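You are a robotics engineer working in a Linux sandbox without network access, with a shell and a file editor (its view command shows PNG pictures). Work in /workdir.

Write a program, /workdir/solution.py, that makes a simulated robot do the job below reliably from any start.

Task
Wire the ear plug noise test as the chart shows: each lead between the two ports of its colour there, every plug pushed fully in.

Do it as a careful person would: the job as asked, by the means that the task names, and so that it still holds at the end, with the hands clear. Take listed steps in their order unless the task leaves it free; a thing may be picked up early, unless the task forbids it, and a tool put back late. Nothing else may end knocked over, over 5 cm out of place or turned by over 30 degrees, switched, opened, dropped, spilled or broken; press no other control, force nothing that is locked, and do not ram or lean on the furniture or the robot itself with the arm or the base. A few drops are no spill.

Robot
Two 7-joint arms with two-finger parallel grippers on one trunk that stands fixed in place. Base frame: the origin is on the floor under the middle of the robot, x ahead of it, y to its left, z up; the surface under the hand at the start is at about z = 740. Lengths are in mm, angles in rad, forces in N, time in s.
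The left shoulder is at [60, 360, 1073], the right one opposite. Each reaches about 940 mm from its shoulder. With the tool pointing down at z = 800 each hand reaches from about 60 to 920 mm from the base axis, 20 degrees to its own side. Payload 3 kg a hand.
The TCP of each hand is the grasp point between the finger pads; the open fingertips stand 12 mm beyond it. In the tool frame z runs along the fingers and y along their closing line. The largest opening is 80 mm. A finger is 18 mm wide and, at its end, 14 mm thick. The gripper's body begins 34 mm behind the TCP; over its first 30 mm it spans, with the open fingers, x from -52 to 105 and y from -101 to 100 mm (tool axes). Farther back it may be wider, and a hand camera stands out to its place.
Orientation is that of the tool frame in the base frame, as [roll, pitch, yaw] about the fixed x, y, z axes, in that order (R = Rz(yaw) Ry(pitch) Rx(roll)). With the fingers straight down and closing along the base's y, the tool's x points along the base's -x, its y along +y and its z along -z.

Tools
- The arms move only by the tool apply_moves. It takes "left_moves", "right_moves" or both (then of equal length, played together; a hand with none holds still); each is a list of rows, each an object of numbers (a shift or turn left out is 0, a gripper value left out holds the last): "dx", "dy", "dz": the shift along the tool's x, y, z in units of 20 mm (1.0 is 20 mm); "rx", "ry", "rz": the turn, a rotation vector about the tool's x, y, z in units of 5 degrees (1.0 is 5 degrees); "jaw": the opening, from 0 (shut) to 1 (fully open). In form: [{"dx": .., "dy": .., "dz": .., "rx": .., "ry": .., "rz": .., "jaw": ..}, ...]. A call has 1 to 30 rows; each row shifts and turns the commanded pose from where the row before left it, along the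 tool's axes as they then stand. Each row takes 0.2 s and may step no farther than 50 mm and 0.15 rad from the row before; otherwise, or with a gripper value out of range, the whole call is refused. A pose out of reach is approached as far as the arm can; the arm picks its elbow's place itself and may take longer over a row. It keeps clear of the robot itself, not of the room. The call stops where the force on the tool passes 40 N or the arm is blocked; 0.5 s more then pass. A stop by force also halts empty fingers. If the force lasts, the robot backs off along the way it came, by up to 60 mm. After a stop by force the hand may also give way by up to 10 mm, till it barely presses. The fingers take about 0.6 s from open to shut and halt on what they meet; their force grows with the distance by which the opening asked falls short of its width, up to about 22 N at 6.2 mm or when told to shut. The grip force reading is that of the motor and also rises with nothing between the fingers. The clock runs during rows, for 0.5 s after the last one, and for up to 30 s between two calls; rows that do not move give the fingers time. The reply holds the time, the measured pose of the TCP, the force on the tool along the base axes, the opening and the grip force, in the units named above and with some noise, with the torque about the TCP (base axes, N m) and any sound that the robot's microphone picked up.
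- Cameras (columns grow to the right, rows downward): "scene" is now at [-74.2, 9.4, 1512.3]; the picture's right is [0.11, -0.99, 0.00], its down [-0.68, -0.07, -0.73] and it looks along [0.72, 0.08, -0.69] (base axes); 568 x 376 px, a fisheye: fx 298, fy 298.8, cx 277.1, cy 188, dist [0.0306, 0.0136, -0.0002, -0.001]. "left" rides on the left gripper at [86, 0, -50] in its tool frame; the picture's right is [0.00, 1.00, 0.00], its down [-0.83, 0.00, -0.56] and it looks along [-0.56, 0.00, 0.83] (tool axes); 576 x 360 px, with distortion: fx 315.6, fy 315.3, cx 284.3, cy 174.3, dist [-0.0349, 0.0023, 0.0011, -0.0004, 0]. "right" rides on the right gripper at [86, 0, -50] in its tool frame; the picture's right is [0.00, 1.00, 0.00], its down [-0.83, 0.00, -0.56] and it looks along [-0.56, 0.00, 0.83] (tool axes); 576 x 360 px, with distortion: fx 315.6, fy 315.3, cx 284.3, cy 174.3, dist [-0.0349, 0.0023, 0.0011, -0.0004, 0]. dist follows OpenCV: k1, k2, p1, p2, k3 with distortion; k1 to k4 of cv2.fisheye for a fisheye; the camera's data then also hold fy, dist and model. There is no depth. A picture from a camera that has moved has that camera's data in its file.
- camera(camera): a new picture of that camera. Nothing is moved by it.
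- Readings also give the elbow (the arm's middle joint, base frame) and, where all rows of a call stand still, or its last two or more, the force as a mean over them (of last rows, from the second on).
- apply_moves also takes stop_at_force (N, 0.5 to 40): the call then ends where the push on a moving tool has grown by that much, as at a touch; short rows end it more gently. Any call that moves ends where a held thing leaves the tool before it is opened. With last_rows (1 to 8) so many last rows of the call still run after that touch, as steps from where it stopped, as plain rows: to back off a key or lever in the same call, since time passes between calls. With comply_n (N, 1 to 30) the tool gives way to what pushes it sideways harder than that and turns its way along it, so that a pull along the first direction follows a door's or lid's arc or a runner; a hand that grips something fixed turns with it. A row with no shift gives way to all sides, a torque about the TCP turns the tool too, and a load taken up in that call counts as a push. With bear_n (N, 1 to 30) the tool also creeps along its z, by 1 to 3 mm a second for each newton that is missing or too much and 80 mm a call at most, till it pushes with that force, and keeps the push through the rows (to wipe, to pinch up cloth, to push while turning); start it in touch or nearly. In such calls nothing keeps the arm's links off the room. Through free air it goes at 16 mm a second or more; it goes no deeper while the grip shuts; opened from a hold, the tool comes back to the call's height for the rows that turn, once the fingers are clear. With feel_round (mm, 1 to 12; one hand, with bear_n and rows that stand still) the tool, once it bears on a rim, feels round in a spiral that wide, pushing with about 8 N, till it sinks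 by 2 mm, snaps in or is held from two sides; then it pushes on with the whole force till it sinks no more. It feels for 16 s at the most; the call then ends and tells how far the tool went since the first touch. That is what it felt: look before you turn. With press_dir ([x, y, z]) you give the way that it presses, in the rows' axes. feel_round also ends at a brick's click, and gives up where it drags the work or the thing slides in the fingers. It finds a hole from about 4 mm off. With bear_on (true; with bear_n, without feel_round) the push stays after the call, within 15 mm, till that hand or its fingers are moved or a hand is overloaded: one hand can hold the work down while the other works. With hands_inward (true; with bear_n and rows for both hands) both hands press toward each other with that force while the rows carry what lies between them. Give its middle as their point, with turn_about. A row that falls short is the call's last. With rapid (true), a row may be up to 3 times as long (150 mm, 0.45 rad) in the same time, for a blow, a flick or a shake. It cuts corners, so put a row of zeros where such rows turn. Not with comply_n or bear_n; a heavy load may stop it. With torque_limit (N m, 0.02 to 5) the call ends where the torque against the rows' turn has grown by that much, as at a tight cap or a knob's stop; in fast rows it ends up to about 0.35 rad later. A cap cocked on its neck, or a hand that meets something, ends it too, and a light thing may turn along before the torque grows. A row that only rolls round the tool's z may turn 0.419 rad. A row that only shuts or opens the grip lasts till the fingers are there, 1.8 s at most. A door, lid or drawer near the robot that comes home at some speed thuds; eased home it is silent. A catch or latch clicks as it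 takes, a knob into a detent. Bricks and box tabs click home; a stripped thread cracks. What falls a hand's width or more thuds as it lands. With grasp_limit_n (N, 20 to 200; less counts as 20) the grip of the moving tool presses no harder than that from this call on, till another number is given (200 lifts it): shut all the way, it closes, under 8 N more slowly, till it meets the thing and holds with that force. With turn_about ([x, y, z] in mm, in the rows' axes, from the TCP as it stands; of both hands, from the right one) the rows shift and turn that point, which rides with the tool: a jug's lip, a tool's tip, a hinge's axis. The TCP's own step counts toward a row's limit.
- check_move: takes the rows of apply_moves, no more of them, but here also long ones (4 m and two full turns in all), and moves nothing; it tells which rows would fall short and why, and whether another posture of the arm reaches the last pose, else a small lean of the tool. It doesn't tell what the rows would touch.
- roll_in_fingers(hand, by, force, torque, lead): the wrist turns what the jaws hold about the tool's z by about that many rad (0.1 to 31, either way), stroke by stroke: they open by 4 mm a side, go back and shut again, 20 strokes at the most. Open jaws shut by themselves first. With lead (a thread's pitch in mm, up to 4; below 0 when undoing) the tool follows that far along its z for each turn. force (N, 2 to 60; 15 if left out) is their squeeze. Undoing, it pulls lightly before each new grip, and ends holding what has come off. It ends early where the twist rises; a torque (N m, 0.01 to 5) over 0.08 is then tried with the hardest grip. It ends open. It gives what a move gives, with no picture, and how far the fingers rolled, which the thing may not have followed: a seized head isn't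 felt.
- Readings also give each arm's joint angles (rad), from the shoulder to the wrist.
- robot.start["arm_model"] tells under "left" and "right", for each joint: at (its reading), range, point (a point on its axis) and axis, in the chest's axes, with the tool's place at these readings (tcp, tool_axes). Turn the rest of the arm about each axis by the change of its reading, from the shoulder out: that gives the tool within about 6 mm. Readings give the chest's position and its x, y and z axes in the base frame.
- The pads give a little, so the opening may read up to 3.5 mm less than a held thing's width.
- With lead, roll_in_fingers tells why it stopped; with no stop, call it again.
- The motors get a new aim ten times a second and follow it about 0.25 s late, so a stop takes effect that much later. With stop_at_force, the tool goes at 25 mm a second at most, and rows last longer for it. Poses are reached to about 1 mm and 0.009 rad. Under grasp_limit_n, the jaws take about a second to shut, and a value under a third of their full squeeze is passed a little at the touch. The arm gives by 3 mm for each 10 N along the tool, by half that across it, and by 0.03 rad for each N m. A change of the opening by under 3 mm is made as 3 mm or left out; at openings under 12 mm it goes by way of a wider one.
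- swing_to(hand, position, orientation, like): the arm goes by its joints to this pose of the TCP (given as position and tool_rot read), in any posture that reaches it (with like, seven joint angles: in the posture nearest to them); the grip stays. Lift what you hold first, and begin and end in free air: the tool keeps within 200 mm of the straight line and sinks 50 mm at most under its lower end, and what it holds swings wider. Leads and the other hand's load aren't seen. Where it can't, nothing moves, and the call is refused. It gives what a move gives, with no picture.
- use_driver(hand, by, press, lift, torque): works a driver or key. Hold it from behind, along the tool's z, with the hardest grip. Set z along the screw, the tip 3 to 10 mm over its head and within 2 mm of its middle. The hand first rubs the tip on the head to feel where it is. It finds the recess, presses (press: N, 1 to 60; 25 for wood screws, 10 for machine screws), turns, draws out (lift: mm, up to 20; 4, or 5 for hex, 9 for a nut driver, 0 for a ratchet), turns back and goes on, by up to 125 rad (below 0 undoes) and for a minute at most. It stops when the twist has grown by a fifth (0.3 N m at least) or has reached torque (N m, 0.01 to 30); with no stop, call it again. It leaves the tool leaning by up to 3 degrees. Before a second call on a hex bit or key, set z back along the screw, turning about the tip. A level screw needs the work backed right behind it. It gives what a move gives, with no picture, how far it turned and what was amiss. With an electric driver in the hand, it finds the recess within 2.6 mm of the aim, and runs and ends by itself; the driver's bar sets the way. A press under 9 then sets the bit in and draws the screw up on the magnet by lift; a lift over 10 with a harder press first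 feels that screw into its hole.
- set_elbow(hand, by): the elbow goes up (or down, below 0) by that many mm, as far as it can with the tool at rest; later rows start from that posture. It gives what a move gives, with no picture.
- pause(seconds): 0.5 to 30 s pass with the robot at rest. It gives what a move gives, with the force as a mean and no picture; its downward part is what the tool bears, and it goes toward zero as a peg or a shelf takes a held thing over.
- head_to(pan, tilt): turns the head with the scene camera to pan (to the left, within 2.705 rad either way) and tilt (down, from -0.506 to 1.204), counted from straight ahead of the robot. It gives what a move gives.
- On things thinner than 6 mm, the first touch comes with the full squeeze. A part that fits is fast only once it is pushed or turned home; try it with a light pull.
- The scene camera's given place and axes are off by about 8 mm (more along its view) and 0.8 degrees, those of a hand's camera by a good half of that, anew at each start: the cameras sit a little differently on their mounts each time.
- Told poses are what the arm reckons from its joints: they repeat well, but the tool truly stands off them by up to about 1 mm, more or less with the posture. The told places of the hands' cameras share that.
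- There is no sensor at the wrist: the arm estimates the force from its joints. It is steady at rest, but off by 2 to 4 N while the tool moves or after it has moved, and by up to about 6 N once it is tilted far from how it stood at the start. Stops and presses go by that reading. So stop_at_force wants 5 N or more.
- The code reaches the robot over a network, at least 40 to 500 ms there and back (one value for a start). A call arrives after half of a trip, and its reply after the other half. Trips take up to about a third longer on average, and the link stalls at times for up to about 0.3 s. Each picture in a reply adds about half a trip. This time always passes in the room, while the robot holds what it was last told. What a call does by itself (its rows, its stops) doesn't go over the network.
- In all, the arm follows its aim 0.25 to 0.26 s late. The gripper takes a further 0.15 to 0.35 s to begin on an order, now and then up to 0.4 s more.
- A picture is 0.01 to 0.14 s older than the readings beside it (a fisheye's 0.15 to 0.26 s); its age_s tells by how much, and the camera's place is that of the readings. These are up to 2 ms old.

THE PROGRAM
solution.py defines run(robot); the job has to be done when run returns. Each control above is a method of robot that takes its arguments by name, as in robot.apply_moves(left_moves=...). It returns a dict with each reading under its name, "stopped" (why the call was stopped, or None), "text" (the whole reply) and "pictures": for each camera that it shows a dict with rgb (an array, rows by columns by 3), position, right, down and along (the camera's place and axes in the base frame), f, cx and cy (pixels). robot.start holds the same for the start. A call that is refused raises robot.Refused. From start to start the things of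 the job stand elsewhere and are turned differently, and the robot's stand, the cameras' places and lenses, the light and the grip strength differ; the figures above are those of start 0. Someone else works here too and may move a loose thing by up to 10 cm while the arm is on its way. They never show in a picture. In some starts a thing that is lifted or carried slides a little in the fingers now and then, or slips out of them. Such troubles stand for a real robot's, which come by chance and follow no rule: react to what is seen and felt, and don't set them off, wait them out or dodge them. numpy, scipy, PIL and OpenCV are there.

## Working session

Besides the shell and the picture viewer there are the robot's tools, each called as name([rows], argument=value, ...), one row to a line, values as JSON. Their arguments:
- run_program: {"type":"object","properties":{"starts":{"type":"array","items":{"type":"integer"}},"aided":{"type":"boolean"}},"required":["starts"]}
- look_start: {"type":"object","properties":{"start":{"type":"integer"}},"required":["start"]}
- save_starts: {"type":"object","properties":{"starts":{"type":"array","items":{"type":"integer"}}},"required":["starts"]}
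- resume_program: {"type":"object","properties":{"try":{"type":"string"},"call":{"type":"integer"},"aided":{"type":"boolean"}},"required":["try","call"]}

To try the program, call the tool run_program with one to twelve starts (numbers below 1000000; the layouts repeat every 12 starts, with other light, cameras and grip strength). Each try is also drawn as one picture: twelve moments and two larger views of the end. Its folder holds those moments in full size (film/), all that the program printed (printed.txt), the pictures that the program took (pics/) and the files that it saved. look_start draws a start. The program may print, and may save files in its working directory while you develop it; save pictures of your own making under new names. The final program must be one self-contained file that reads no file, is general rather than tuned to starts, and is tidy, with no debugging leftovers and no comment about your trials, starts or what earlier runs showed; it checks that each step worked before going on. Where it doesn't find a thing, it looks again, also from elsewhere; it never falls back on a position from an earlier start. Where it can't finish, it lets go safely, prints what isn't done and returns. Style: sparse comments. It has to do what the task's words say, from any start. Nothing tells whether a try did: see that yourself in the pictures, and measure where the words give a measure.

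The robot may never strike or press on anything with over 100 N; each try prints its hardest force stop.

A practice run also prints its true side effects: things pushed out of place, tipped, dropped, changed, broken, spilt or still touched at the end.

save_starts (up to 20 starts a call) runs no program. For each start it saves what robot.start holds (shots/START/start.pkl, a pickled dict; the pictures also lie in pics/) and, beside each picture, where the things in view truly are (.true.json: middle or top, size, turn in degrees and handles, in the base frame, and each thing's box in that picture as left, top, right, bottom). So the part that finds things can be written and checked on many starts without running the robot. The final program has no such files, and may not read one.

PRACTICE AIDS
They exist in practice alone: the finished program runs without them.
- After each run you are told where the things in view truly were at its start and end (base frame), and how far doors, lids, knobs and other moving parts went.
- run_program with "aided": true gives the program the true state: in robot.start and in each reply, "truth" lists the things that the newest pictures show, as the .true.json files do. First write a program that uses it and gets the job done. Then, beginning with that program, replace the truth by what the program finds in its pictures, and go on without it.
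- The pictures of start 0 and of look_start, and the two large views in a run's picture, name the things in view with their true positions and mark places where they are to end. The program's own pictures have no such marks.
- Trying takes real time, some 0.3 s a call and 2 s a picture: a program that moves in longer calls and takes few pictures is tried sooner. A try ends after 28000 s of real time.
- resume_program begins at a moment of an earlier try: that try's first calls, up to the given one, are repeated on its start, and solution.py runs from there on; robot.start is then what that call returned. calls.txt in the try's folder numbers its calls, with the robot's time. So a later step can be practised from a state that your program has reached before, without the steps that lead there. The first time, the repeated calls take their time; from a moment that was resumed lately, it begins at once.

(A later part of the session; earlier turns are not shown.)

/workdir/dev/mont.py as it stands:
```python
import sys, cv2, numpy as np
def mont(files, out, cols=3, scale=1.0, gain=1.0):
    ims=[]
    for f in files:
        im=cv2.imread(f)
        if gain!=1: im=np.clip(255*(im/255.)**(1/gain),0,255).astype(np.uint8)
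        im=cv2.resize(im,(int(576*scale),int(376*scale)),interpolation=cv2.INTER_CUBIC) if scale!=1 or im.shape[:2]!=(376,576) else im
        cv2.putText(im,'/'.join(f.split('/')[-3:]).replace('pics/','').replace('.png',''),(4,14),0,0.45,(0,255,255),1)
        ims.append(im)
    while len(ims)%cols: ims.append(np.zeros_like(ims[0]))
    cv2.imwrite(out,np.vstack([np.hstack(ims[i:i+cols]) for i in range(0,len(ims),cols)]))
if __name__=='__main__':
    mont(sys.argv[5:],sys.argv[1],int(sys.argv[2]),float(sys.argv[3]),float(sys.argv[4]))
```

run_program(starts=[156,157,158,159,160,161,162,163,164,165,166,167])

```text
start 156: the program ran to its end; ended at 892 s after 546 calls; force stops 2, the hardest at 97 N; side effects: none; picture: runs/046_start156/film.png
truly, at the start (base frame, mm): yellow lead middle [608.0, 286.0, 743.0]; yellow plug middle [785.0, 436.0, 746.0], turned -47.0 degrees; blue lead middle [584.0, 114.0, 743.0]; blue plug middle [767.0, 268.0, 747.0], turned 130.0 degrees; blue plug middle [404.0, -45.0, 747.0], turned -49.0 degrees; red lead middle [714.0, 208.0, 743.0]; red plug middle [885.0, 376.0, 747.0], turned 134.0 degrees; red plug middle [542.0, 40.0, 747.0], turned -45.0 degrees; green lead middle [569.0, 220.0, 743.0]; green plug middle [738.0, 377.0, 746.0], turned -47.0 degrees; green plug middle [400.0, 65.0, 746.0], turned 132.0 degrees; battery pack middle [511.0, -115.0, 784.0], turned -138.0 degrees; level meter middle [638.0, 6.0, 799.0], turned -135.0 degrees; wiring chart middle [771.0, -34.0, 934.0], turned -136.0 degrees; test ear block middle [788.0, 146.0, 787.0], turned -135.0 degrees; tone speaker middle [886.0, 247.0, 816.0], turned -136.0 degrees
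truly, at the end (base frame, mm): yellow lead middle [605.0, 290.0, 743.0]; yellow plug middle [432.0, 138.0, 746.0], turned 134.0 degrees; blue lead middle [639.0, 264.0, 763.0]; blue plug middle [537.0, 127.0, 751.0], turned 17.0 degrees; red lead middle [582.0, 203.0, 766.0]; red plug middle [574.0, 95.0, 780.0], turned -152.0 degrees; green lead middle [548.0, 217.0, 743.0]; green plug middle [390.0, 55.0, 746.0], turned 139.0 degrees; level meter middle [625.0, 55.0, 799.0], turned -152.0 degrees; battery pack middle [515.0, -121.0, 784.0], turned -135.0 degrees; wiring chart middle [771.0, -34.0, 934.0], turned -136.0 degrees; test ear block middle [788.0, 145.0, 787.0], turned -135.0 degrees
Setback: the fingers met something above the table
Setback: the lead is caught on something
Setback: the hand did not get to where it was sent
Setback: the lead is caught on something
Setback: the lead is caught on something
Setback: the lead is caught on something
Setback: the lead is caught on something
Setback: the hand did not get to where it was sent
Not done: no plug is seated in speaker INPUT, level meter TONE, level meter LEFT, level meter POWER, battery pack POWER

start 157: the program ran to its end; ended at 1511 s after 752 calls; force stops 2, the hardest at 40 N; side effects: none; picture: runs/046_start157/film.png
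truly, at the start (base frame, mm): yellow lead middle [709.0, 293.0, 743.0]; yellow plug middle [827.0, 492.0, 746.0], turned -24.0 degrees; yellow plug middle [597.0, 91.0, 746.0], turned -31.0 degrees; blue lead middle [603.0, 169.0, 744.0]; blue plug middle [814.0, 282.0, 747.0], turned -67.0 degrees; blue plug middle [410.0, 28.0, 747.0], turned 128.0 degrees; red lead middle [702.0, 249.0, 744.0]; red plug middle [889.0, 399.0, 747.0], turned 126.0 degrees; red plug middle [537.0, 76.0, 747.0], turned -38.0 degrees; green lead middle [604.0, 272.0, 743.0]; green plug middle [721.0, 462.0, 746.0], turned 159.0 degrees; green plug middle [444.0, 109.0, 746.0], turned 125.0 degrees; battery pack middle [527.0, -82.0, 784.0], turned -139.0 degrees; wiring chart middle [752.0, -48.0, 934.0], turned -134.0 degrees; level meter middle [674.0, 41.0, 799.0], turned -135.0 degrees
truly, at the end (base frame, mm): yellow lead middle [693.0, 286.0, 766.0]; yellow plug middle [873.0, 319.0, 780.0], turned -135.0 degrees; yellow plug middle [682.0, 143.0, 780.0], turned -135.0 degrees; blue lead middle [629.0, 242.0, 763.0]; blue plug middle [795.0, 231.0, 780.0], turned -136.0 degrees; blue plug middle [651.0, 100.0, 780.0], turned 43.0 degrees; red lead middle [612.0, 223.0, 762.0]; red plug middle [752.0, 189.0, 780.0], turned 45.0 degrees; red plug middle [613.0, 64.0, 780.0], turned 45.0 degrees; green lead middle [456.0, 76.0, 759.0]; green plug middle [570.0, 34.0, 780.0], turned -84.0 degrees; green plug middle [490.0, -47.0, 779.0], turned -132.0 degrees; tone speaker middle [917.0, 274.0, 816.0], turned -135.0 degrees; test ear block middle [813.0, 170.0, 787.0], turned -135.0 degrees; level meter middle [674.0, 40.0, 799.0], turned -135.0 degrees
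Setback: the blue plug has slipped in the fingers
Setback: the yellow lead is not in the fingers
Setback: the yellow lead is not in the fingers
Setback: the yellow lead is not in the fingers
Setback: the yellow lead is not in the fingers
Setback: the yellow plug has slipped in the fingers
All eight plugs are seated.

start 158: the program ran to its end; ended at 943 s after 574 calls; force stops 2, the hardest at 40 N; side effects: none; picture: runs/046_start158/film.png
truly, at the start (base frame, mm): yellow lead middle [641.0, 246.0, 743.0]; yellow plug middle [818.0, 395.0, 746.0], turned -41.0 degrees; yellow plug middle [466.0, 95.0, 746.0], turned -40.0 degrees; blue lead middle [639.0, 127.0, 744.0]; blue plug middle [828.0, 273.0, 747.0], turned 130.0 degrees; blue plug middle [459.0, -28.0, 747.0], turned -47.0 degrees; red lead middle [725.0, 227.0, 743.0]; red plug middle [890.0, 401.0, 747.0], turned 137.0 degrees; red plug middle [563.0, 50.0, 747.0], turned -45.0 degrees; green lead middle [553.0, 197.0, 744.0]; green plug middle [735.0, 338.0, 746.0], turned -53.0 degrees; level meter middle [697.0, 9.0, 799.0], turned -134.0 degrees; battery pack middle [561.0, -117.0, 784.0], turned -124.0 degrees; wiring chart middle [844.0, -23.0, 934.0], turned -135.0 degrees
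truly, at the end (base frame, mm): yellow lead middle [734.0, 267.0, 770.0]; yellow plug middle [908.0, 284.0, 780.0], turned -133.0 degrees; yellow plug middle [714.0, 103.0, 780.0], turned 50.0 degrees; blue lead middle [670.0, 205.0, 760.0]; blue plug middle [843.0, 206.0, 780.0], turned -135.0 degrees; blue plug middle [683.0, 61.0, 780.0], turned -135.0 degrees; red lead middle [650.0, 187.0, 759.0]; red plug middle [800.0, 164.0, 780.0], turned 45.0 degrees; red plug middle [646.0, 24.0, 780.0], turned 45.0 degrees; green lead middle [470.0, -9.0, 760.0]; green plug middle [525.0, -80.0, 780.0], turned -134.0 degrees; green plug middle [602.0, -6.0, 780.0], turned -146.0 degrees; battery pack middle [575.0, -132.0, 784.0], turned -135.0 degrees; level meter middle [706.0, 1.0, 799.0], turned -135.0 degrees; wiring chart middle [844.0, -23.0, 934.0], turned -135.0 degrees
All eight plugs are seated.

start 159: the program ran to its end; ended at 869 s after 548 calls; force stops 0; side effects: none; picture: runs/046_start159/film.png
truly, at the start (base frame, mm): yellow lead middle [638.0, 269.0, 743.0]; yellow plug middle [800.0, 435.0, 746.0], turned -41.0 degrees; yellow plug middle [475.0, 103.0, 746.0], turned 131.0 degrees; blue lead middle [618.0, 67.0, 743.0]; blue plug middle [787.0, 237.0, 747.0], turned 135.0 degrees; blue plug middle [450.0, -104.0, 747.0], turned -44.0 degrees; red lead middle [631.0, 188.0, 743.0]; red plug middle [795.0, 363.0, 747.0], turned 135.0 degrees; red plug middle [467.0, 12.0, 747.0], turned -40.0 degrees; green lead middle [548.0, 144.0, 743.0]; green plug middle [710.0, 308.0, 746.0], turned -44.0 degrees; green plug middle [385.0, -18.0, 746.0], turned 134.0 degrees; wiring chart middle [808.0, -58.0, 934.0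], turned -135.0 degrees; battery pack middle [544.0, -162.0, 784.0], turned -135.0 degrees; level meter middle [664.0, -25.0, 799.0], turned -141.0 degrees
truly, at the end (base frame, mm): yellow lead middle [695.0, 231.0, 766.0]; yellow plug middle [866.0, 243.0, 780.0], turned 42.0 degrees; yellow plug middle [679.0, 68.0, 780.0], turned 47.0 degrees; blue lead middle [634.0, 181.0, 762.0]; blue plug middle [799.0, 163.0, 780.0], turned -135.0 degrees; blue plug middle [647.0, 27.0, 780.0], turned -135.0 degrees; red lead middle [594.0, 140.0, 759.0]; red plug middle [756.0, 120.0, 780.0], turned -134.0 degrees; red plug middle [611.0, -11.0, 780.0], turned -136.0 degrees; green lead middle [475.0, 8.0, 768.0]; green plug middle [495.0, -111.0, 780.0], turned -137.0 degrees; green plug middle [567.0, -40.0, 780.0], turned 51.0 degrees; battery pack middle [545.0, -162.0, 784.0], turned -135.0 degrees; level meter middle [671.0, -34.0, 799.0], turned -135.0 degrees; wiring chart middle [808.0, -58.0, 934.0], turned -135.0 degrees
All eight plugs are seated.

start 160: the program ran to its end; ended at 1061 s after 624 calls; force stops 1, the hardest at 43 N; side effects: none; picture: runs/046_start160/film.png
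truly, at the start (base frame, mm): yellow lead middle [621.0, 268.0, 743.0]; yellow plug middle [804.0, 410.0, 746.0], turned -49.0 degrees; yellow plug middle [438.0, 125.0, 746.0], turned 123.0 degrees; blue lead middle [673.0, 108.0, 743.0]; blue plug middle [842.0, 278.0, 747.0], turned 135.0 degrees; blue plug middle [506.0, -64.0, 747.0], turned -44.0 degrees; red lead middle [645.0, 159.0, 743.0]; red plug middle [817.0, 326.0, 747.0], turned 132.0 degrees; red plug middle [473.0, -9.0, 747.0], turned -42.0 degrees; green lead middle [566.0, 159.0, 743.0]; green plug middle [733.0, 317.0, 746.0], turned -46.0 degrees; green plug middle [398.0, 2.0, 746.0], turned 133.0 degrees; battery pack middle [579.0, -126.0, 784.0], turned -135.0 degrees; level meter middle [693.0, 16.0, 799.0], turned -141.0 degrees; wiring chart middle [883.0, 10.0, 934.0], turned -134.0 degrees
truly, at the end (base frame, mm): yellow lead middle [731.0, 265.0, 763.0]; yellow plug middle [904.0, 281.0, 779.0], turned -123.0 degrees; yellow plug middle [714.0, 103.0, 780.0], turned 56.0 degrees; blue lead middle [664.0, 210.0, 763.0]; blue plug middle [835.0, 200.0, 780.0], turned -135.0 degrees; blue plug middle [683.0, 61.0, 780.0], turned -135.0 degrees; red lead middle [624.0, 165.0, 763.0]; red plug middle [793.0, 158.0, 780.0], turned 42.0 degrees; red plug middle [646.0, 24.0, 780.0], turned -173.0 degrees; green lead middle [473.0, 31.0, 756.0]; green plug middle [602.0, -4.0, 779.0], turned -132.0 degrees; green plug middle [530.0, -77.0, 779.0], turned 130.0 degrees; battery pack middle [580.0, -127.0, 784.0], turned -135.0 degrees; level meter middle [706.0, 1.0, 799.0], turned -135.0 degrees
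Setback: the lead is caught on something
All eight plugs are seated.

start 161: the program ran to its end; ended at 989 s after 561 calls; force stops 0; side effects: none; picture: runs/046_start161/film.png
truly, at the start (base frame, mm): yellow lead middle [578.0, 261.0, 743.0]; yellow plug middle [754.0, 412.0, 746.0], turned -51.0 degrees; yellow plug middle [416.0, 95.0, 746.0], turned 134.0 degrees; blue lead middle [619.0, 146.0, 743.0]; blue plug middle [792.0, 312.0, 747.0], turned 134.0 degrees; blue plug middle [448.0, -22.0, 747.0], turned -45.0 degrees; red lead middle [550.0, 138.0, 743.0]; red plug middle [715.0, 312.0, 747.0], turned 133.0 degrees; red plug middle [386.0, -37.0, 747.0], turned -20.0 degrees; green lead middle [465.0, 190.0, 743.0]; green plug middle [617.0, 363.0, 746.0], turned -41.0 degrees; green plug middle [318.0, 14.0, 746.0], turned 140.0 degrees; battery pack middle [497.0, -120.0, 784.0], turned -130.0 degrees; level meter middle [638.0, 6.0, 799.0], turned -135.0 degrees; wiring chart middle [775.0, -24.0, 934.0], turned -135.0 degrees
truly, at the end (base frame, mm): yellow lead middle [669.0, 267.0, 759.0]; yellow plug middle [843.0, 289.0, 780.0], turned -130.0 degrees; yellow plug middle [646.0, 107.0, 780.0], turned 61.0 degrees; blue lead middle [603.0, 216.0, 756.0]; blue plug middle [765.0, 201.0, 780.0], turned -134.0 degrees; blue plug middle [616.0, 65.0, 780.0], turned -136.0 degrees; red lead middle [560.0, 177.0, 759.0]; red plug middle [723.0, 158.0, 780.0], turned 44.0 degrees; red plug middle [579.0, 28.0, 780.0], turned -136.0 degrees; green lead middle [404.0, -22.0, 763.0]; green plug middle [535.0, -1.0, 780.0], turned 26.0 degrees; green plug middle [455.0, -80.0, 779.0], turned 44.0 degrees; battery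 pack middle [505.0, -131.0, 784.0], turned -135.0 degrees; level meter middle [639.0, 5.0, 799.0], turned -135.0 degrees; wiring chart middle [775.0, -24.0, 934.0], turned -135.0 degrees
Setback: the hand did not get to where it was sent
All eight plugs are seated.

start 162: the program ran to its end; ended at 947 s after 552 calls; force stops 0; side effects: none; picture: runs/046_start162/film.png
truly, at the start (base frame, mm): yellow lead middle [681.0, 269.0, 743.0]; yellow plug middle [832.0, 445.0, 746.0], turned -42.0 degrees; yellow plug middle [533.0, 91.0, 746.0], turned 135.0 degrees; blue lead middle [684.0, 117.0, 743.0]; blue plug middle [850.0, 290.0, 747.0], turned 126.0 degrees; blue plug middle [518.0, -56.0, 748.0], turned -34.0 degrees; red lead middle [658.0, 167.0, 743.0]; red plug middle [834.0, 329.0, 747.0], turned 130.0 degrees; red plug middle [482.0, 4.0, 747.0], turned -37.0 degrees; green lead middle [615.0, 154.0, 747.0]; green plug middle [642.0, 99.0, 746.0], turned -55.0 degrees; green plug middle [467.0, 33.0, 746.0], turned -40.0 degrees; battery pack middle [579.0, -127.0, 784.0], turned -135.0 degrees; level meter middle [709.0, 5.0, 799.0], turned -135.0 degrees; wiring chart middle [844.0, -23.0, 934.0], turned -135.0 degrees
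truly, at the end (base frame, mm): yellow lead middle [733.0, 218.0, 769.0]; yellow plug middle [914.0, 290.0, 780.0], turned -133.0 degrees; yellow plug middle [717.0, 107.0, 780.0], turned -134.0 degrees; blue lead middle [694.0, 204.0, 774.0]; blue plug middle [842.0, 205.0, 780.0], turned -135.0 degrees; blue plug middle [687.0, 64.0, 780.0], turned -135.0 degrees; red lead middle [652.0, 187.0, 756.0]; red plug middle [798.0, 163.0, 780.0], turned 44.0 degrees; red plug middle [649.0, 28.0, 780.0], turned -138.0 degrees; green lead middle [572.0, 67.0, 768.0]; green plug middle [607.0, 0.0, 780.0], turned 39.0 degrees; green plug middle [531.0, -77.0, 780.0], turned 43.0 degrees; battery pack middle [580.0, -127.0, 784.0], turned -135.0 degrees; level meter middle [710.0, 5.0, 799.0], turned -135.0 degrees; wiring chart middle [844.0, -23.0, 934.0], turned -135.0 degrees
All eight plugs are seated.

start 163: the program ran to its end; ended at 1437 s after 837 calls; force stops 3, the hardest at 40 N; side effects: none; picture: runs/046_start163/film.png
truly, at the start (base frame, mm): yellow lead middle [585.0, 152.0, 743.0]; yellow plug middle [754.0, 311.0, 746.0], turned -44.0 degrees; yellow plug middle [416.0, -7.0, 746.0], turned 129.0 degrees; blue lead middle [634.0, 41.0, 743.0]; blue plug middle [808.0, 206.0, 747.0], turned 133.0 degrees; blue plug middle [462.0, -127.0, 747.0], turned -46.0 degrees; red lead middle [689.0, 122.0, 743.0]; red plug middle [857.0, 294.0, 747.0], turned 134.0 degrees; red plug middle [522.0, -49.0, 747.0], turned -41.0 degrees; green lead middle [595.0, 86.0, 743.0]; green plug middle [761.0, 244.0, 746.0], turned -46.0 degrees; green plug middle [427.0, -71.0, 746.0], turned 133.0 degrees; battery pack middle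 [559.0, -191.0, 784.0], turned -144.0 degrees; level meter middle [709.0, -65.0, 799.0], turned -135.0 degrees; wiring chart middle [844.0, -94.0, 934.0], turned -135.0 degrees
truly, at the end (base frame, mm): yellow lead middle [743.0, 205.0, 766.0]; yellow plug middle [717.0, 37.0, 780.0], turned -136.0 degrees; blue lead middle [673.0, 139.0, 761.0]; blue plug middle [844.0, 138.0, 780.0], turned -135.0 degrees; blue plug middle [686.0, -6.0, 780.0], turned 44.0 degrees; red lead middle [635.0, 108.0, 757.0]; red plug middle [802.0, 95.0, 780.0], turned -133.0 degrees; red plug middle [650.0, -43.0, 780.0], turned 46.0 degrees; green lead middle [473.0, -88.0, 762.0]; green plug middle [522.0, -154.0, 779.0], turned -132.0 degrees; green plug middle [605.0, -72.0, 780.0], turned -143.0 degrees; battery pack middle [573.0, -205.0, 784.0], turned -135.0 degrees; level meter middle [709.0, -66.0, 799.0], turned -135.0 degrees; wiring chart middle [844.0, -94.0, 934.0], turned -135.0 degrees
Setback: the hand did not get to where it was sent
All eight plugs are seated.

start 164: the program ran to its end; ended at 925 s after 561 calls; force stops 0; side effects: none; picture: runs/046_start164/film.png
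truly, at the start (base frame, mm): yellow lead middle [622.0, 189.0, 743.0]; yellow plug middle [782.0, 357.0, 746.0], turned -41.0 degrees; yellow plug middle [462.0, 21.0, 746.0], turned 132.0 degrees; blue lead middle [645.0, 61.0, 743.0]; blue plug middle [822.0, 223.0, 747.0], turned 132.0 degrees; blue plug middle [470.0, -103.0, 747.0], turned -47.0 degrees; red lead middle [746.0, 122.0, 743.0]; red plug middle [905.0, 302.0, 747.0], turned 137.0 degrees; red plug middle [588.0, -59.0, 747.0], turned -38.0 degrees; green lead middle [666.0, 171.0, 743.0]; green plug middle [828.0, 334.0, 746.0], turned -44.0 degrees; green plug middle [504.0, 9.0, 746.0], turned 134.0 degrees; wiring chart middle [844.0, -94.0, 934.0], turned -135.0 degrees; level meter middle [709.0, -65.0, 799.0], turned -135.0 degrees; battery pack middle [568.0, -201.0, 784.0], turned -143.0 degrees
truly, at the end (base frame, mm): yellow lead middle [732.0, 198.0, 761.0]; yellow plug middle [717.0, 37.0, 780.0], turned -135.0 degrees; blue lead middle [669.0, 85.0, 762.0]; blue plug middle [833.0, 126.0, 780.0], turned -135.0 degrees; blue plug middle [687.0, -6.0, 780.0], turned 45.0 degrees; red lead middle [630.0, 107.0, 758.0]; red plug middle [790.0, 84.0, 780.0], turned -135.0 degrees; red plug middle [650.0, -43.0, 780.0], turned -135.0 degrees; green lead middle [489.0, -23.0, 774.0]; green plug middle [521.0, -156.0, 780.0], turned -137.0 degrees; green plug middle [605.0, -71.0, 779.0], turned -149.0 degrees; battery pack middle [571.0, -207.0, 784.0], turned -135.0 degrees; level meter middle [710.0, -66.0, 799.0], turned -135.0 degrees; wiring chart middle [844.0, -94.0, 934.0], turned -135.0 degrees
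Setback: the fingers met something above the table
All eight plugs are seated.

start 165: the program ran to its end; ended at 998 s after 538 calls; force stops 1, the hardest at 40 N; side effects: none; picture: runs/046_start165/film.png
truly, at the start (base frame, mm): yellow lead middle [492.0, 218.0, 743.0]; yellow plug middle [657.0, 381.0, 746.0], turned -42.0 degrees; yellow plug middle [327.0, 55.0, 746.0], turned 130.0 degrees; blue lead middle [583.0, 109.0, 743.0]; blue plug middle [765.0, 266.0, 747.0], turned 130.0 degrees; blue plug middle [403.0, -49.0, 747.0], turned -48.0 degrees; red lead middle [544.0, 129.0, 743.0]; red plug middle [722.0, 290.0, 747.0], turned 130.0 degrees; red plug middle [366.0, -32.0, 747.0], turned -45.0 degrees; green lead middle [598.0, 246.0, 743.0]; green plug middle [752.0, 415.0, 746.0], turned -42.0 degrees; green plug middle [442.0, 77.0, 746.0], turned 137.0 degrees; battery pack middle [489.0, -106.0, 784.0], turned -135.0 degrees; level meter middle [620.0, 20.0, 799.0], turned -138.0 degrees; wiring chart middle [755.0, -35.0, 934.0], turned -135.0 degrees
truly, at the end (base frame, mm): yellow lead middle [669.0, 268.0, 760.0]; yellow plug middle [844.0, 289.0, 780.0], turned -138.0 degrees; yellow plug middle [643.0, 103.0, 780.0], turned 48.0 degrees; blue lead middle [605.0, 217.0, 761.0]; blue plug middle [770.0, 206.0, 780.0], turned 44.0 degrees; blue plug middle [612.0, 61.0, 780.0], turned 46.0 degrees; red lead middle [554.0, 164.0, 760.0]; red plug middle [728.0, 163.0, 780.0], turned -135.0 degrees; red plug middle [575.0, 24.0, 780.0], turned -135.0 degrees; green lead middle [401.0, 14.0, 770.0]; green plug middle [457.0, -80.0, 780.0], turned -136.0 degrees; green plug middle [531.0, -6.0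, 780.0], turned -141.0 degrees; battery pack middle [507.0, -130.0, 784.0], turned -135.0 degrees; level meter middle [635.0, 1.0, 799.0], turned -135.0 degrees; wiring chart middle [755.0, -35.0, 934.0], turned -135.0 degrees
All eight plugs are seated.

start 166: the program ran to its end; ended at 1125 s after 570 calls; force stops 4, the hardest at 40 N; side effects: none; picture: runs/046_start166/film.png
truly, at the start (base frame, mm): yellow lead middle [678.0, 253.0, 743.0]; yellow plug middle [871.0, 381.0, 746.0], turned -55.0 degrees; yellow plug middle [485.0, 124.0, 746.0], turned 119.0 degrees; blue lead middle [655.0, 104.0, 743.0]; blue plug middle [812.0, 285.0, 747.0], turned 139.0 degrees; blue plug middle [499.0, -79.0, 747.0], turned -40.0 degrees; red lead middle [599.0, 118.0, 743.0]; red plug middle [772.0, 284.0, 747.0], turned 129.0 degrees; red plug middle [438.0, -60.0, 747.0], turned -42.0 degrees; green lead middle [543.0, 181.0, 743.0]; green plug middle [720.0, 327.0, 746.0], turned -50.0 degrees; green plug middle [365.0, 35.0, 746.0], turned 129.0 degrees; wiring chart middle [808.0, -58.0, 934.0], turned -135.0 degrees; level meter middle [665.0, -8.0, 799.0], turned -130.0 degrees; battery pack middle [548.0, -151.0, 784.0], turned -135.0 degrees
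truly, at the end (base frame, mm): yellow lead middle [712.0, 232.0, 763.0]; yellow plug middle [891.0, 267.0, 780.0], turned -136.0 degrees; yellow plug middle [690.0, 80.0, 780.0], turned 52.0 degrees; blue lead middle [649.0, 191.0, 756.0]; blue plug middle [811.0, 176.0, 780.0], turned 44.0 degrees; blue plug middle [659.0, 37.0, 780.0], turned 45.0 degrees; red lead middle [605.0, 151.0, 759.0]; red plug middle [769.0, 133.0, 780.0], turned -134.0 degrees; red plug middle [622.0, 0.0, 780.0], turned -136.0 degrees; green lead middle [447.0, -32.0, 762.0]; green plug middle [503.0, -105.0, 781.0], turned -143.0 degrees; green plug middle [578.0, -29.0, 780.0], turned 143.0 degrees; battery pack middle [552.0, -155.0, 784.0], turned -135.0 degrees; level meter middle [682.0, -23.0, 799.0], turned -135.0 degrees; wiring chart middle [808.0, -58.0, 934.0], turned -135.0 degrees
All eight plugs are seated.

start 167: the program ran to its end; ended at 943 s after 574 calls; force stops 5, the hardest at 42 N; side effects: none; picture: runs/046_start167/film.png
truly, at the start (base frame, mm): yellow lead middle [684.0, 219.0, 743.0]; yellow plug middle [861.0, 370.0, 746.0], turned -46.0 degrees; yellow plug middle [508.0, 68.0, 746.0], turned 125.0 degrees; blue lead middle [639.0, 38.0, 743.0]; blue plug middle [839.0, 170.0, 747.0], turned -60.0 degrees; blue plug middle [453.0, -113.0, 747.0], turned 132.0 degrees; red lead middle [727.0, 147.0, 743.0]; red plug middle [913.0, 299.0, 747.0], turned 125.0 degrees; red plug middle [542.0, -6.0, 747.0], turned -34.0 degrees; green lead middle [581.0, 96.0, 743.0]; green plug middle [755.0, 246.0, 746.0], turned -49.0 degrees; battery pack middle [558.0, -183.0, 784.0], turned -133.0 degrees; level meter middle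 [697.0, -52.0, 799.0], turned -129.0 degrees; wiring chart middle [854.0, -87.0, 934.0], turned -135.0 degrees; test ear block middle [839.0, 87.0, 787.0], turned -139.0 degrees; tone speaker middle [957.0, 174.0, 816.0], turned -135.0 degrees
truly, at the end (base frame, mm): yellow lead middle [740.0, 202.0, 764.0]; yellow plug middle [913.0, 219.0, 780.0], turned -129.0 degrees; yellow plug middle [718.0, 38.0, 780.0], turned 45.0 degrees; blue lead middle [673.0, 148.0, 761.0]; blue plug middle [836.0, 130.0, 780.0], turned -135.0 degrees; blue plug middle [688.0, -5.0, 780.0], turned -135.0 degrees; red lead middle [647.0, 119.0, 764.0]; red plug middle [794.0, 87.0, 780.0], turned -135.0 degrees; red plug middle [650.0, -41.0, 780.0], turned 45.0 degrees; green lead middle [476.0, -93.0, 762.0]; green plug middle [526.0, -152.0, 780.0], turned -139.0 degrees; green plug middle [606.0, -71.0, 780.0], turned -142.0 degrees; battery pack middle [576.0, -202.0, 784.0], turned -135.0 degrees; level meter middle [711.0, -65.0, 799.0], turned -135.0 degrees; wiring chart middle [854.0, -87.0, 934.0], turned -135.0 degrees
All eight plugs are seated.
```

```bash
cd /workdir && ls runs/046_start156 && ls runs/046_start156/pics | wc -l && grep -n -iE "force|stop" runs/046_start156/calls.txt | cut -c1-200 | head -20; head -5 runs/046_start156/calls.txt | cut -c1-200; cat dev/pics.py
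```

```text
calls.txt
film
film.png
pics
printed.txt
solution.py
232
1 2.6 s apply_moves
2 4.2 s apply_moves
3 5.4 s head_to
4 6.5 s pause
5 6.6 s camera
import sys,glob,subprocess
# pics.py run cols scale gain n...
r=glob.glob('/workdir/runs/%s*'%sys.argv[1])[0]
fs=[f for f in sorted(glob.glob(r+'/pics/*.png'),key=lambda f:int(f.split('/')[-1].split('_')[0])) if not f.split('/')[-1].startswith('000')]
sel=[fs[int(a)-1] if a.isdigit() else glob.glob(r+'/map%02d*.jpg'%int(a[1:]))[0] for a in sys.argv[5:]]
subprocess.run(['python3','/workdir/dev/mont.py','/tmp/m.png']+sys.argv[2:5]+sel)
```

View /workdir/runs/046_start156/film.png

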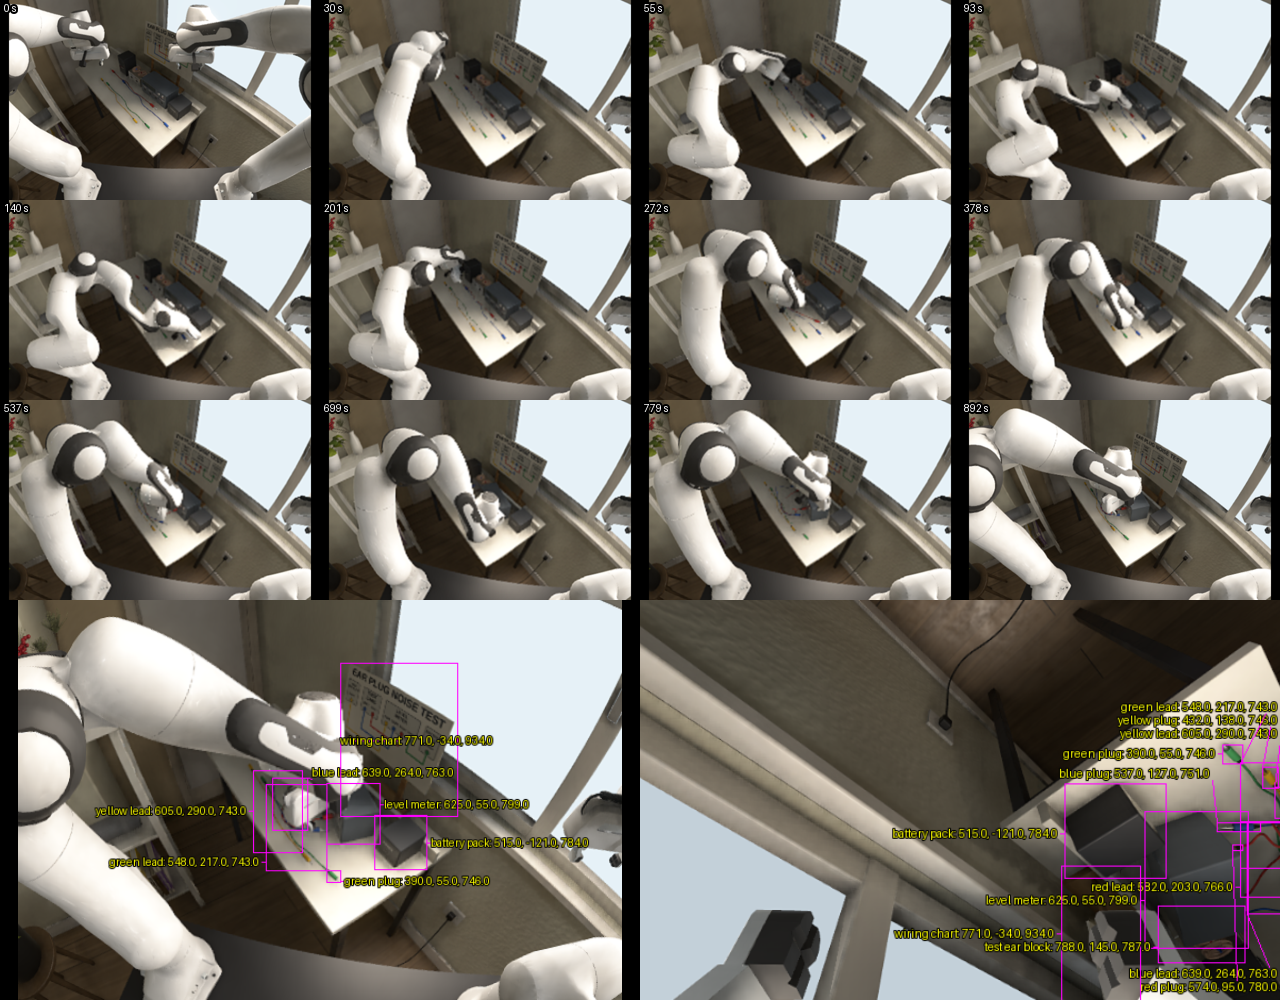

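```bash
cd /workdir && tail -150 runs/046_start156/calls.txt | awk '{printf "%s:%s:%s ", $1,$2,substr($4,1,5)} END{print ""}'; ls runs/046_start156/pics | grep png | tail -32 | tr '\n' ' '; ls runs/046_start156/pics/*.png | wc -l; cat runs/046_start156/pics/$(ls runs/046_start156/pics | grep json | tail -1)
```

```text
397:661.0:check 398:663.8:apply 399:663.9:camer 400:665.3:check 401:666.5:apply 402:667.5:apply 403:668.9:apply 404:670.5:apply 405:671.7:apply 406:671.8:camer 407:673.3:apply 408:676.6:swing 409:676.6:camer 410:678.4:swing 411:678.5:camer 412:680.2:swing 413:680.3:camer 414:684.0:apply 415:684.1:camer 416:686.0:apply 417:686.1:camer 418:688.0:check 419:691.4:apply 420:691.5:camer 421:692.9:check 422:694.5:apply 423:695.5:apply 424:697.0:apply 425:697.8:apply 426:698.6:apply 427:699.4:apply 428:700.2:apply 429:704.4:apply 430:705.6:apply 431:709.9:apply 432:711.0:apply 433:712.0:apply 434:714.6:apply 435:715.6:apply 436:717.0:apply 437:718.6:apply 438:719.6:apply 439:719.7:camer 440:721.2:apply 441:724.5:swing 442:724.6:camer 443:726.2:swing 444:726.3:camer 445:728.0:swing 446:728.1:camer 447:731.9:apply 448:732.0:camer 449:733.9:apply 450:734.0:camer 451:739.4:apply 452:739.5:camer 453:742.8:apply 454:744.4:apply 455:745.9:apply 456:746.7:apply 457:747.5:apply 458:751.9:apply 459:753.1:apply 460:757.4:apply 461:758.5:apply 462:759.5:apply 463:762.1:apply 464:763.4:apply 465:764.8:apply 466:766.4:apply 467:767.4:apply 468:767.5:camer 469:768.9:apply 470:772.2:swing 471:772.3:camer 472:774.0:swing 473:774.1:camer 474:776.0:swing 475:776.1:camer 476:779.0:apply 477:779.3:camer 478:780.5:apply 479:780.6:camer 480:785.8:apply 481:785.9:camer 482:789.4:apply 483:790.2:apply 484:791.7:apply 485:792.5:apply 486:797.0:apply 487:798.2:apply 488:803.0:apply 489:804.1:apply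 490:805.3:apply 491:807.9:apply 492:808.9:apply 493:810.3:apply 494:811.9:apply 495:813.0:apply 496:813.0:camer 497:814.5:apply 498:817.9:swing 499:818.0:camer 500:819.7:swing 501:819.8:camer 502:821.5:swing 503:821.6:camer 504:824.5:apply 505:824.6:camer 506:825.8:apply 507:825.9:camer 508:831.2:apply 509:831.2:camer 510:834.5:apply 511:835.4:apply 512:836.9:apply 513:837.7:apply 514:838.5:apply 515:839.3:apply 516:843.5:apply 517:844.7:apply 518:849.5:apply 519:850.6:apply 520:851.8:apply 521:854.4:apply 522:855.4:apply 523:856.8:apply 524:858.4:apply 525:859.4:apply 526:859.5:camer 527:861.0:apply 528:864.2:swing 529:864.3:camer 530:866.7:swing 531:866.8:camer 532:868.5:swing 533:868.7:camer 534:872.3:apply 535:872.4:camer 536:873.7:apply 537:873.8:camer 538:880.7:apply 539:880.8:camer 540:884.6:apply 541:885.7:apply 542:886.7:apply 543:888.1:apply 544:889.5:apply 545:891.0:apply 546:892.3:swing 
460_left.png 462_left.png 464_left.png 467_left.png 487_left.png 490_left.png 492_left.png 494_left.png 496_left.png 498_left.png 501_left.png 517_left.png 520_left.png 522_left.png 524_left.png 527_left.png 529_left.png 531_left.png 546_left.png 549_left.png 551_left.png 554_left.png 556_left.png 558_left.png 560_left.png 577_left.png 580_left.png 583_left.png 585_left.png 587_left.png 589_left.png 591_left.png 116
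{"position": [452.0, 132.4, 884.0], "right": [0.7915, -0.6111, 0.0008], "down": [-0.4382, -0.5665, 0.6978], "along": [-0.4261, -0.5528, -0.7162], "f": 315.6, "cx": 284.3, "cy": 174.3, "fy": 315.3, "dist": [-0.0349, 0.0023, 0.0011, -0.0004, 0], "model": "radial", "age_s": 0.049}
```

```bash
cd /workdir && cat src/g_hand.py | grep -v "#DBG"
```

```text
Pose = namedtuple("Pose", "place deg tilt")

SHOULDER = np.array([60.0, 360.0, 1073.0])
REACH = 790.0
WRIST_RANGE = (-195.0, 88.0)


def wrist_turn(deg):
    """The same bearing, counted so that the wrist never turns through its stop."""
    return wrap(deg - np.mean(WRIST_RANGE)) + np.mean(WRIST_RANGE)


def shifted(pose, by):
    return pose._replace(place=pose.place + by)


def to_wrist(places, degs, tilts):
    return places - 215 * tool(degs, tilts)[..., 2] - SHOULDER


def within_reach(places, degs, tilts):
    turns = wrist_turn(degs)
    return (turns > WRIST_RANGE[0]) & (turns < WRIST_RANGE[1]) & (np.linalg.norm(to_wrist(places, degs, tilts), axis=-1) < REACH)


def drawn_in(pose):
    """The pose, drawn level toward the shoulder if it lies beyond the arm's reach."""
    arm = to_wrist(*pose)
    return shifted(pose, -at_height(arm, 0) * max(1 - np.sqrt(REACH**2 - arm[2] ** 2) / np.hypot(*arm[:2]), 0))


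def fingertip_drop(tilt):
    return 12 * np.cos(np.radians(tilt)) + 9 * np.abs(np.sin(np.radians(tilt)))


def hand_outline(opening):
    """Points on the gripper, its side box, its camera and the wrist, in tool axes."""
    def spread(sections, ys):
        return [(x, y, z) for x, z in sections for y in ys]

    half = opening / 2
    ring = np.radians(np.arange(0, 360, 20))
    return np.array(spread([(-20, -34), (-10, -34), (0, -34), (10, -34), (20, -34), (-30, -70), (30, -70), (-30, -100)],
                           np.linspace(-101, 101, 25))
                    + spread([(-52, -41), (-36, -41), (-52, -63), (-52, -85)], np.linspace(-20, 20, 5))
                    + spread([(93, -48), (105, -67), (72, -62), (87, -82), (55, -90)], (-15, 0, 15))
                    + spread([(-9, 12), (9, 12), (-10, -3), (10, -3)], (-half - 15, -half, half, half + 15))
                    + spread([(-11, -18), (11, -18)], (-half - 26, -half - 13, -half, half, half + 13, half + 26))
                    + [(45 * np.cos(a), 45 * np.sin(a), z) for a in ring for z in (-112, -140, -170)])


def clearance(bench, places, degs, tilts, opening):
    """The gap between the hand at each of these poses and the devices with their plugs."""
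    points = np.asarray(places)[..., None, :] + hand_outline(opening) @ np.swapaxes(tool(degs, tilts), -1, -2)
    return bench.distance(points).min(-1)


class Hand:
    def __init__(self, robot, side):
        self.robot, self.side, self.reply = robot, side, robot.start
        self.aim = self.place, self.axes
        self.pose = Pose(self.place, bearing(np.cross(self.axes[:, 1], UP)), 0.0)
        self.snaps = 0

    def read(self, name):
        return np.array(self.reply[f"{self.side}_{name}"], float)

    @property
    def place(self):
        return self.read("position")

    @property
    def axes(self):
        return Rotation.from_euler("xyz", self.read("tool_rot")).as_matrix()

    @property
    def opening(self):
        return float(self.read("opening"))

    def rows(self, poses, step, turn=0.14):
        (place, axes), last, rows = self.aim, self.pose._replace(place=self.aim[0]), []
        for pose in poses:
            sweep = wrist_turn(pose.deg) - wrist_turn(last.deg)
            parts = int(np.ceil(max(np.linalg.norm(pose.place - last.place) / step,
                                    np.radians(np.hypot(sweep, pose.tilt - last.tilt)) / turn, 1)))
            for f in np.arange(1, parts + 1) / parts:
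                shift = last.place + f * (pose.place - last.place) - place
                goal = tool(last.deg + f * sweep, last.tilt + f * (pose.tilt - last.tilt))
                spin = Rotation.from_matrix(axes.T @ goal).as_rotvec()
                pieces = int(np.linalg.norm(spin) / (turn + 0.005)) + 1
                for _ in range(pieces):
                    numbers = np.concatenate([axes.T @ shift / 20, np.degrees(spin) / 5]) / pieces
                    rows.append(dict(zip(("dx", "dy", "dz", "rx", "ry", "rz"), numbers.tolist())))
                    place, axes = place + shift / pieces, axes @ Rotation.from_rotvec(spin / pieces).as_matrix()
            last = pose
        return rows

    def play(self, rows, **options):
        for i in range(0, len(rows), 30):
            self.reply = self.robot.apply_moves(**{f"{self.side}_moves": rows[i:i + 30]}, **options)
            self.snaps += "snap" in str(self.reply.get("heard"))
            if self.reply["stopped"]:
                return False
        return True

    def can_reach(self, pose):
        rows = self.rows([pose], 150, 0.4)
        return "fall short" not in self.robot.check_move(**{f"{self.side}_moves": rows})["text"]

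    def go(self, *poses, opening=None, step=45):
        """Moves through free air; raises Setback if the hand doesn't get there."""
        for _ in range(3):
            rows = self.rows(poses, step)
            if opening is not None:
                rows[0]["jaw"] = opening / 80
            arrived = self.play(rows)
            self.pose, poses = poses[-1], poses[-1:]
            self.aim = self.pose.place, tool(self.pose.deg, self.pose.tilt)
            turned_off = Rotation.from_matrix(self.axes.T @ self.aim[1]).magnitude()
            if arrived and np.linalg.norm(self.place - self.pose.place) < 2.2 and turned_off < 0.02:
                return
            self.aim = self.place, self.axes
            if not arrived:
                break
        self.stay()
        raise Setback("the hand did not get to where it was sent")

    def stay(self):
        """Takes the measured pose as the one to go on from."""
        deg = bearing(np.cross(self.axes[:, 1], UP))
        self.aim = self.place, self.axes
        self.pose = Pose(self.place, deg, np.degrees(np.arctan2(self.axes[:, 2] @ heading(deg), -self.axes[2, 2])))

    def tow(self, poses):
        """Moves slowly with a lead in hand; if that pulls twice at the same spot, backs off and raises Setback."""
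        way, done, last_stop = [self.pose, *poses], 0, np.full(3, np.inf)
        while not self.play(self.rows(way[done + 1:] or way[-1:], 26), stop_at_force=9):
            self.stay()
            done += int(np.argmin([np.linalg.norm(pose.place - self.place) for pose in way[done:]]))
            if self.opening < 0.5:
                raise Setback("the lead slipped out of the fingers")
            if np.linalg.norm(self.place - last_stop) < 20:
                self.go(way[max(done - 2, 0)], step=12)
                raise Setback("the lead is caught on something")
            last_stop = self.place
        self.pose, self.aim = way[-1], (way[-1].place, tool(way[-1].deg, way[-1].tilt))
        if np.linalg.norm(self.place - self.pose.place) > 2.2:
            self.stay()
            self.go(way[-1], step=20)

    def swing(self, pose, rolled=False):
        """Goes to a pose by the joints and tells whether the arm could.

        It ends with the elbow up, or else `rolled` over, in which posture the fingers can point farther ahead."""
        azimuth, axes = np.radians(bearing(pose.place - SHOULDER)), tool(pose.deg, pose.tilt)
        like = [-azimuth, 0.1, 0.0, 2.0, 0.0, 1.3, np.radians(wrist_turn(pose.deg)) - azimuth]
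        if rolled:
            like = [-azimuth - 1.2, 1.2, 1.1, 2.2, -2.4, 0.8, 1.3]
        try:
            self.reply = self.robot.swing_to(hand=self.side, position=pose.place.tolist(), like=like,
                                             orientation=Rotation.from_matrix(axes).as_euler("xyz").tolist())
        except self.robot.Refused:
            return False
        if self.reply["stopped"]:
            self.stay()
            return False
        self.aim, self.pose = (pose.place, axes), pose
        return True

    def settle(self, pose):
        """Goes to a pose and takes out what the arm's own tracking leaves over."""
        self.go(pose, step=20)
        for _ in range(3):
            if np.linalg.norm(self.place - pose.place) > 0.5:
                self.aim = self.place, self.aim[1]
                self.go(pose)

    def feel(self, by, force, step=2.0, ease=0.0):
        """Moves straight, creeping over the last `ease` mm, until the push has grown by `force`; tells whether it did."""
        start, shares = self.aim[0], 1 - np.linspace(ease, 0, int(ease / 0.7) + 1) / np.linalg.norm(by)
        free = self.play(self.rows([self.pose._replace(place=start + f * by) for f in shares], step), stop_at_force=force)
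        done = 1.0 if free else (self.place - start) @ by / (by @ by)
        self.aim = start + done * by, tool(self.pose.deg, self.pose.tilt)
        self.pose = self.pose._replace(place=self.aim[0])
        return not free

    def rock(self, pivot):
        """Leans round a point in a spiral that dies away, keeping up whatever push there is."""
        (place, deg, tilt), rounds = self.pose, np.arange(1, 21) / 8
        leans = 4 * (1 - rounds / rounds[-1]) * np.exp(2j * np.pi * rounds)
        lever = tool(deg, tilt).T @ (self.place - pivot)
        poses = [Pose(place + (tool(d, t) - tool(deg, tilt)) @ lever, d, t) for d, t in zip(deg + leans.real, tilt + leans.imag)]
        if not self.play(self.rows(poses, 45)):
            self.stay()

    def grip(self, opening):
        if not self.play([{"jaw": opening / 80}]):
            self.stay()
            self.play([{"jaw": opening / 80}])
        return self.opening
```

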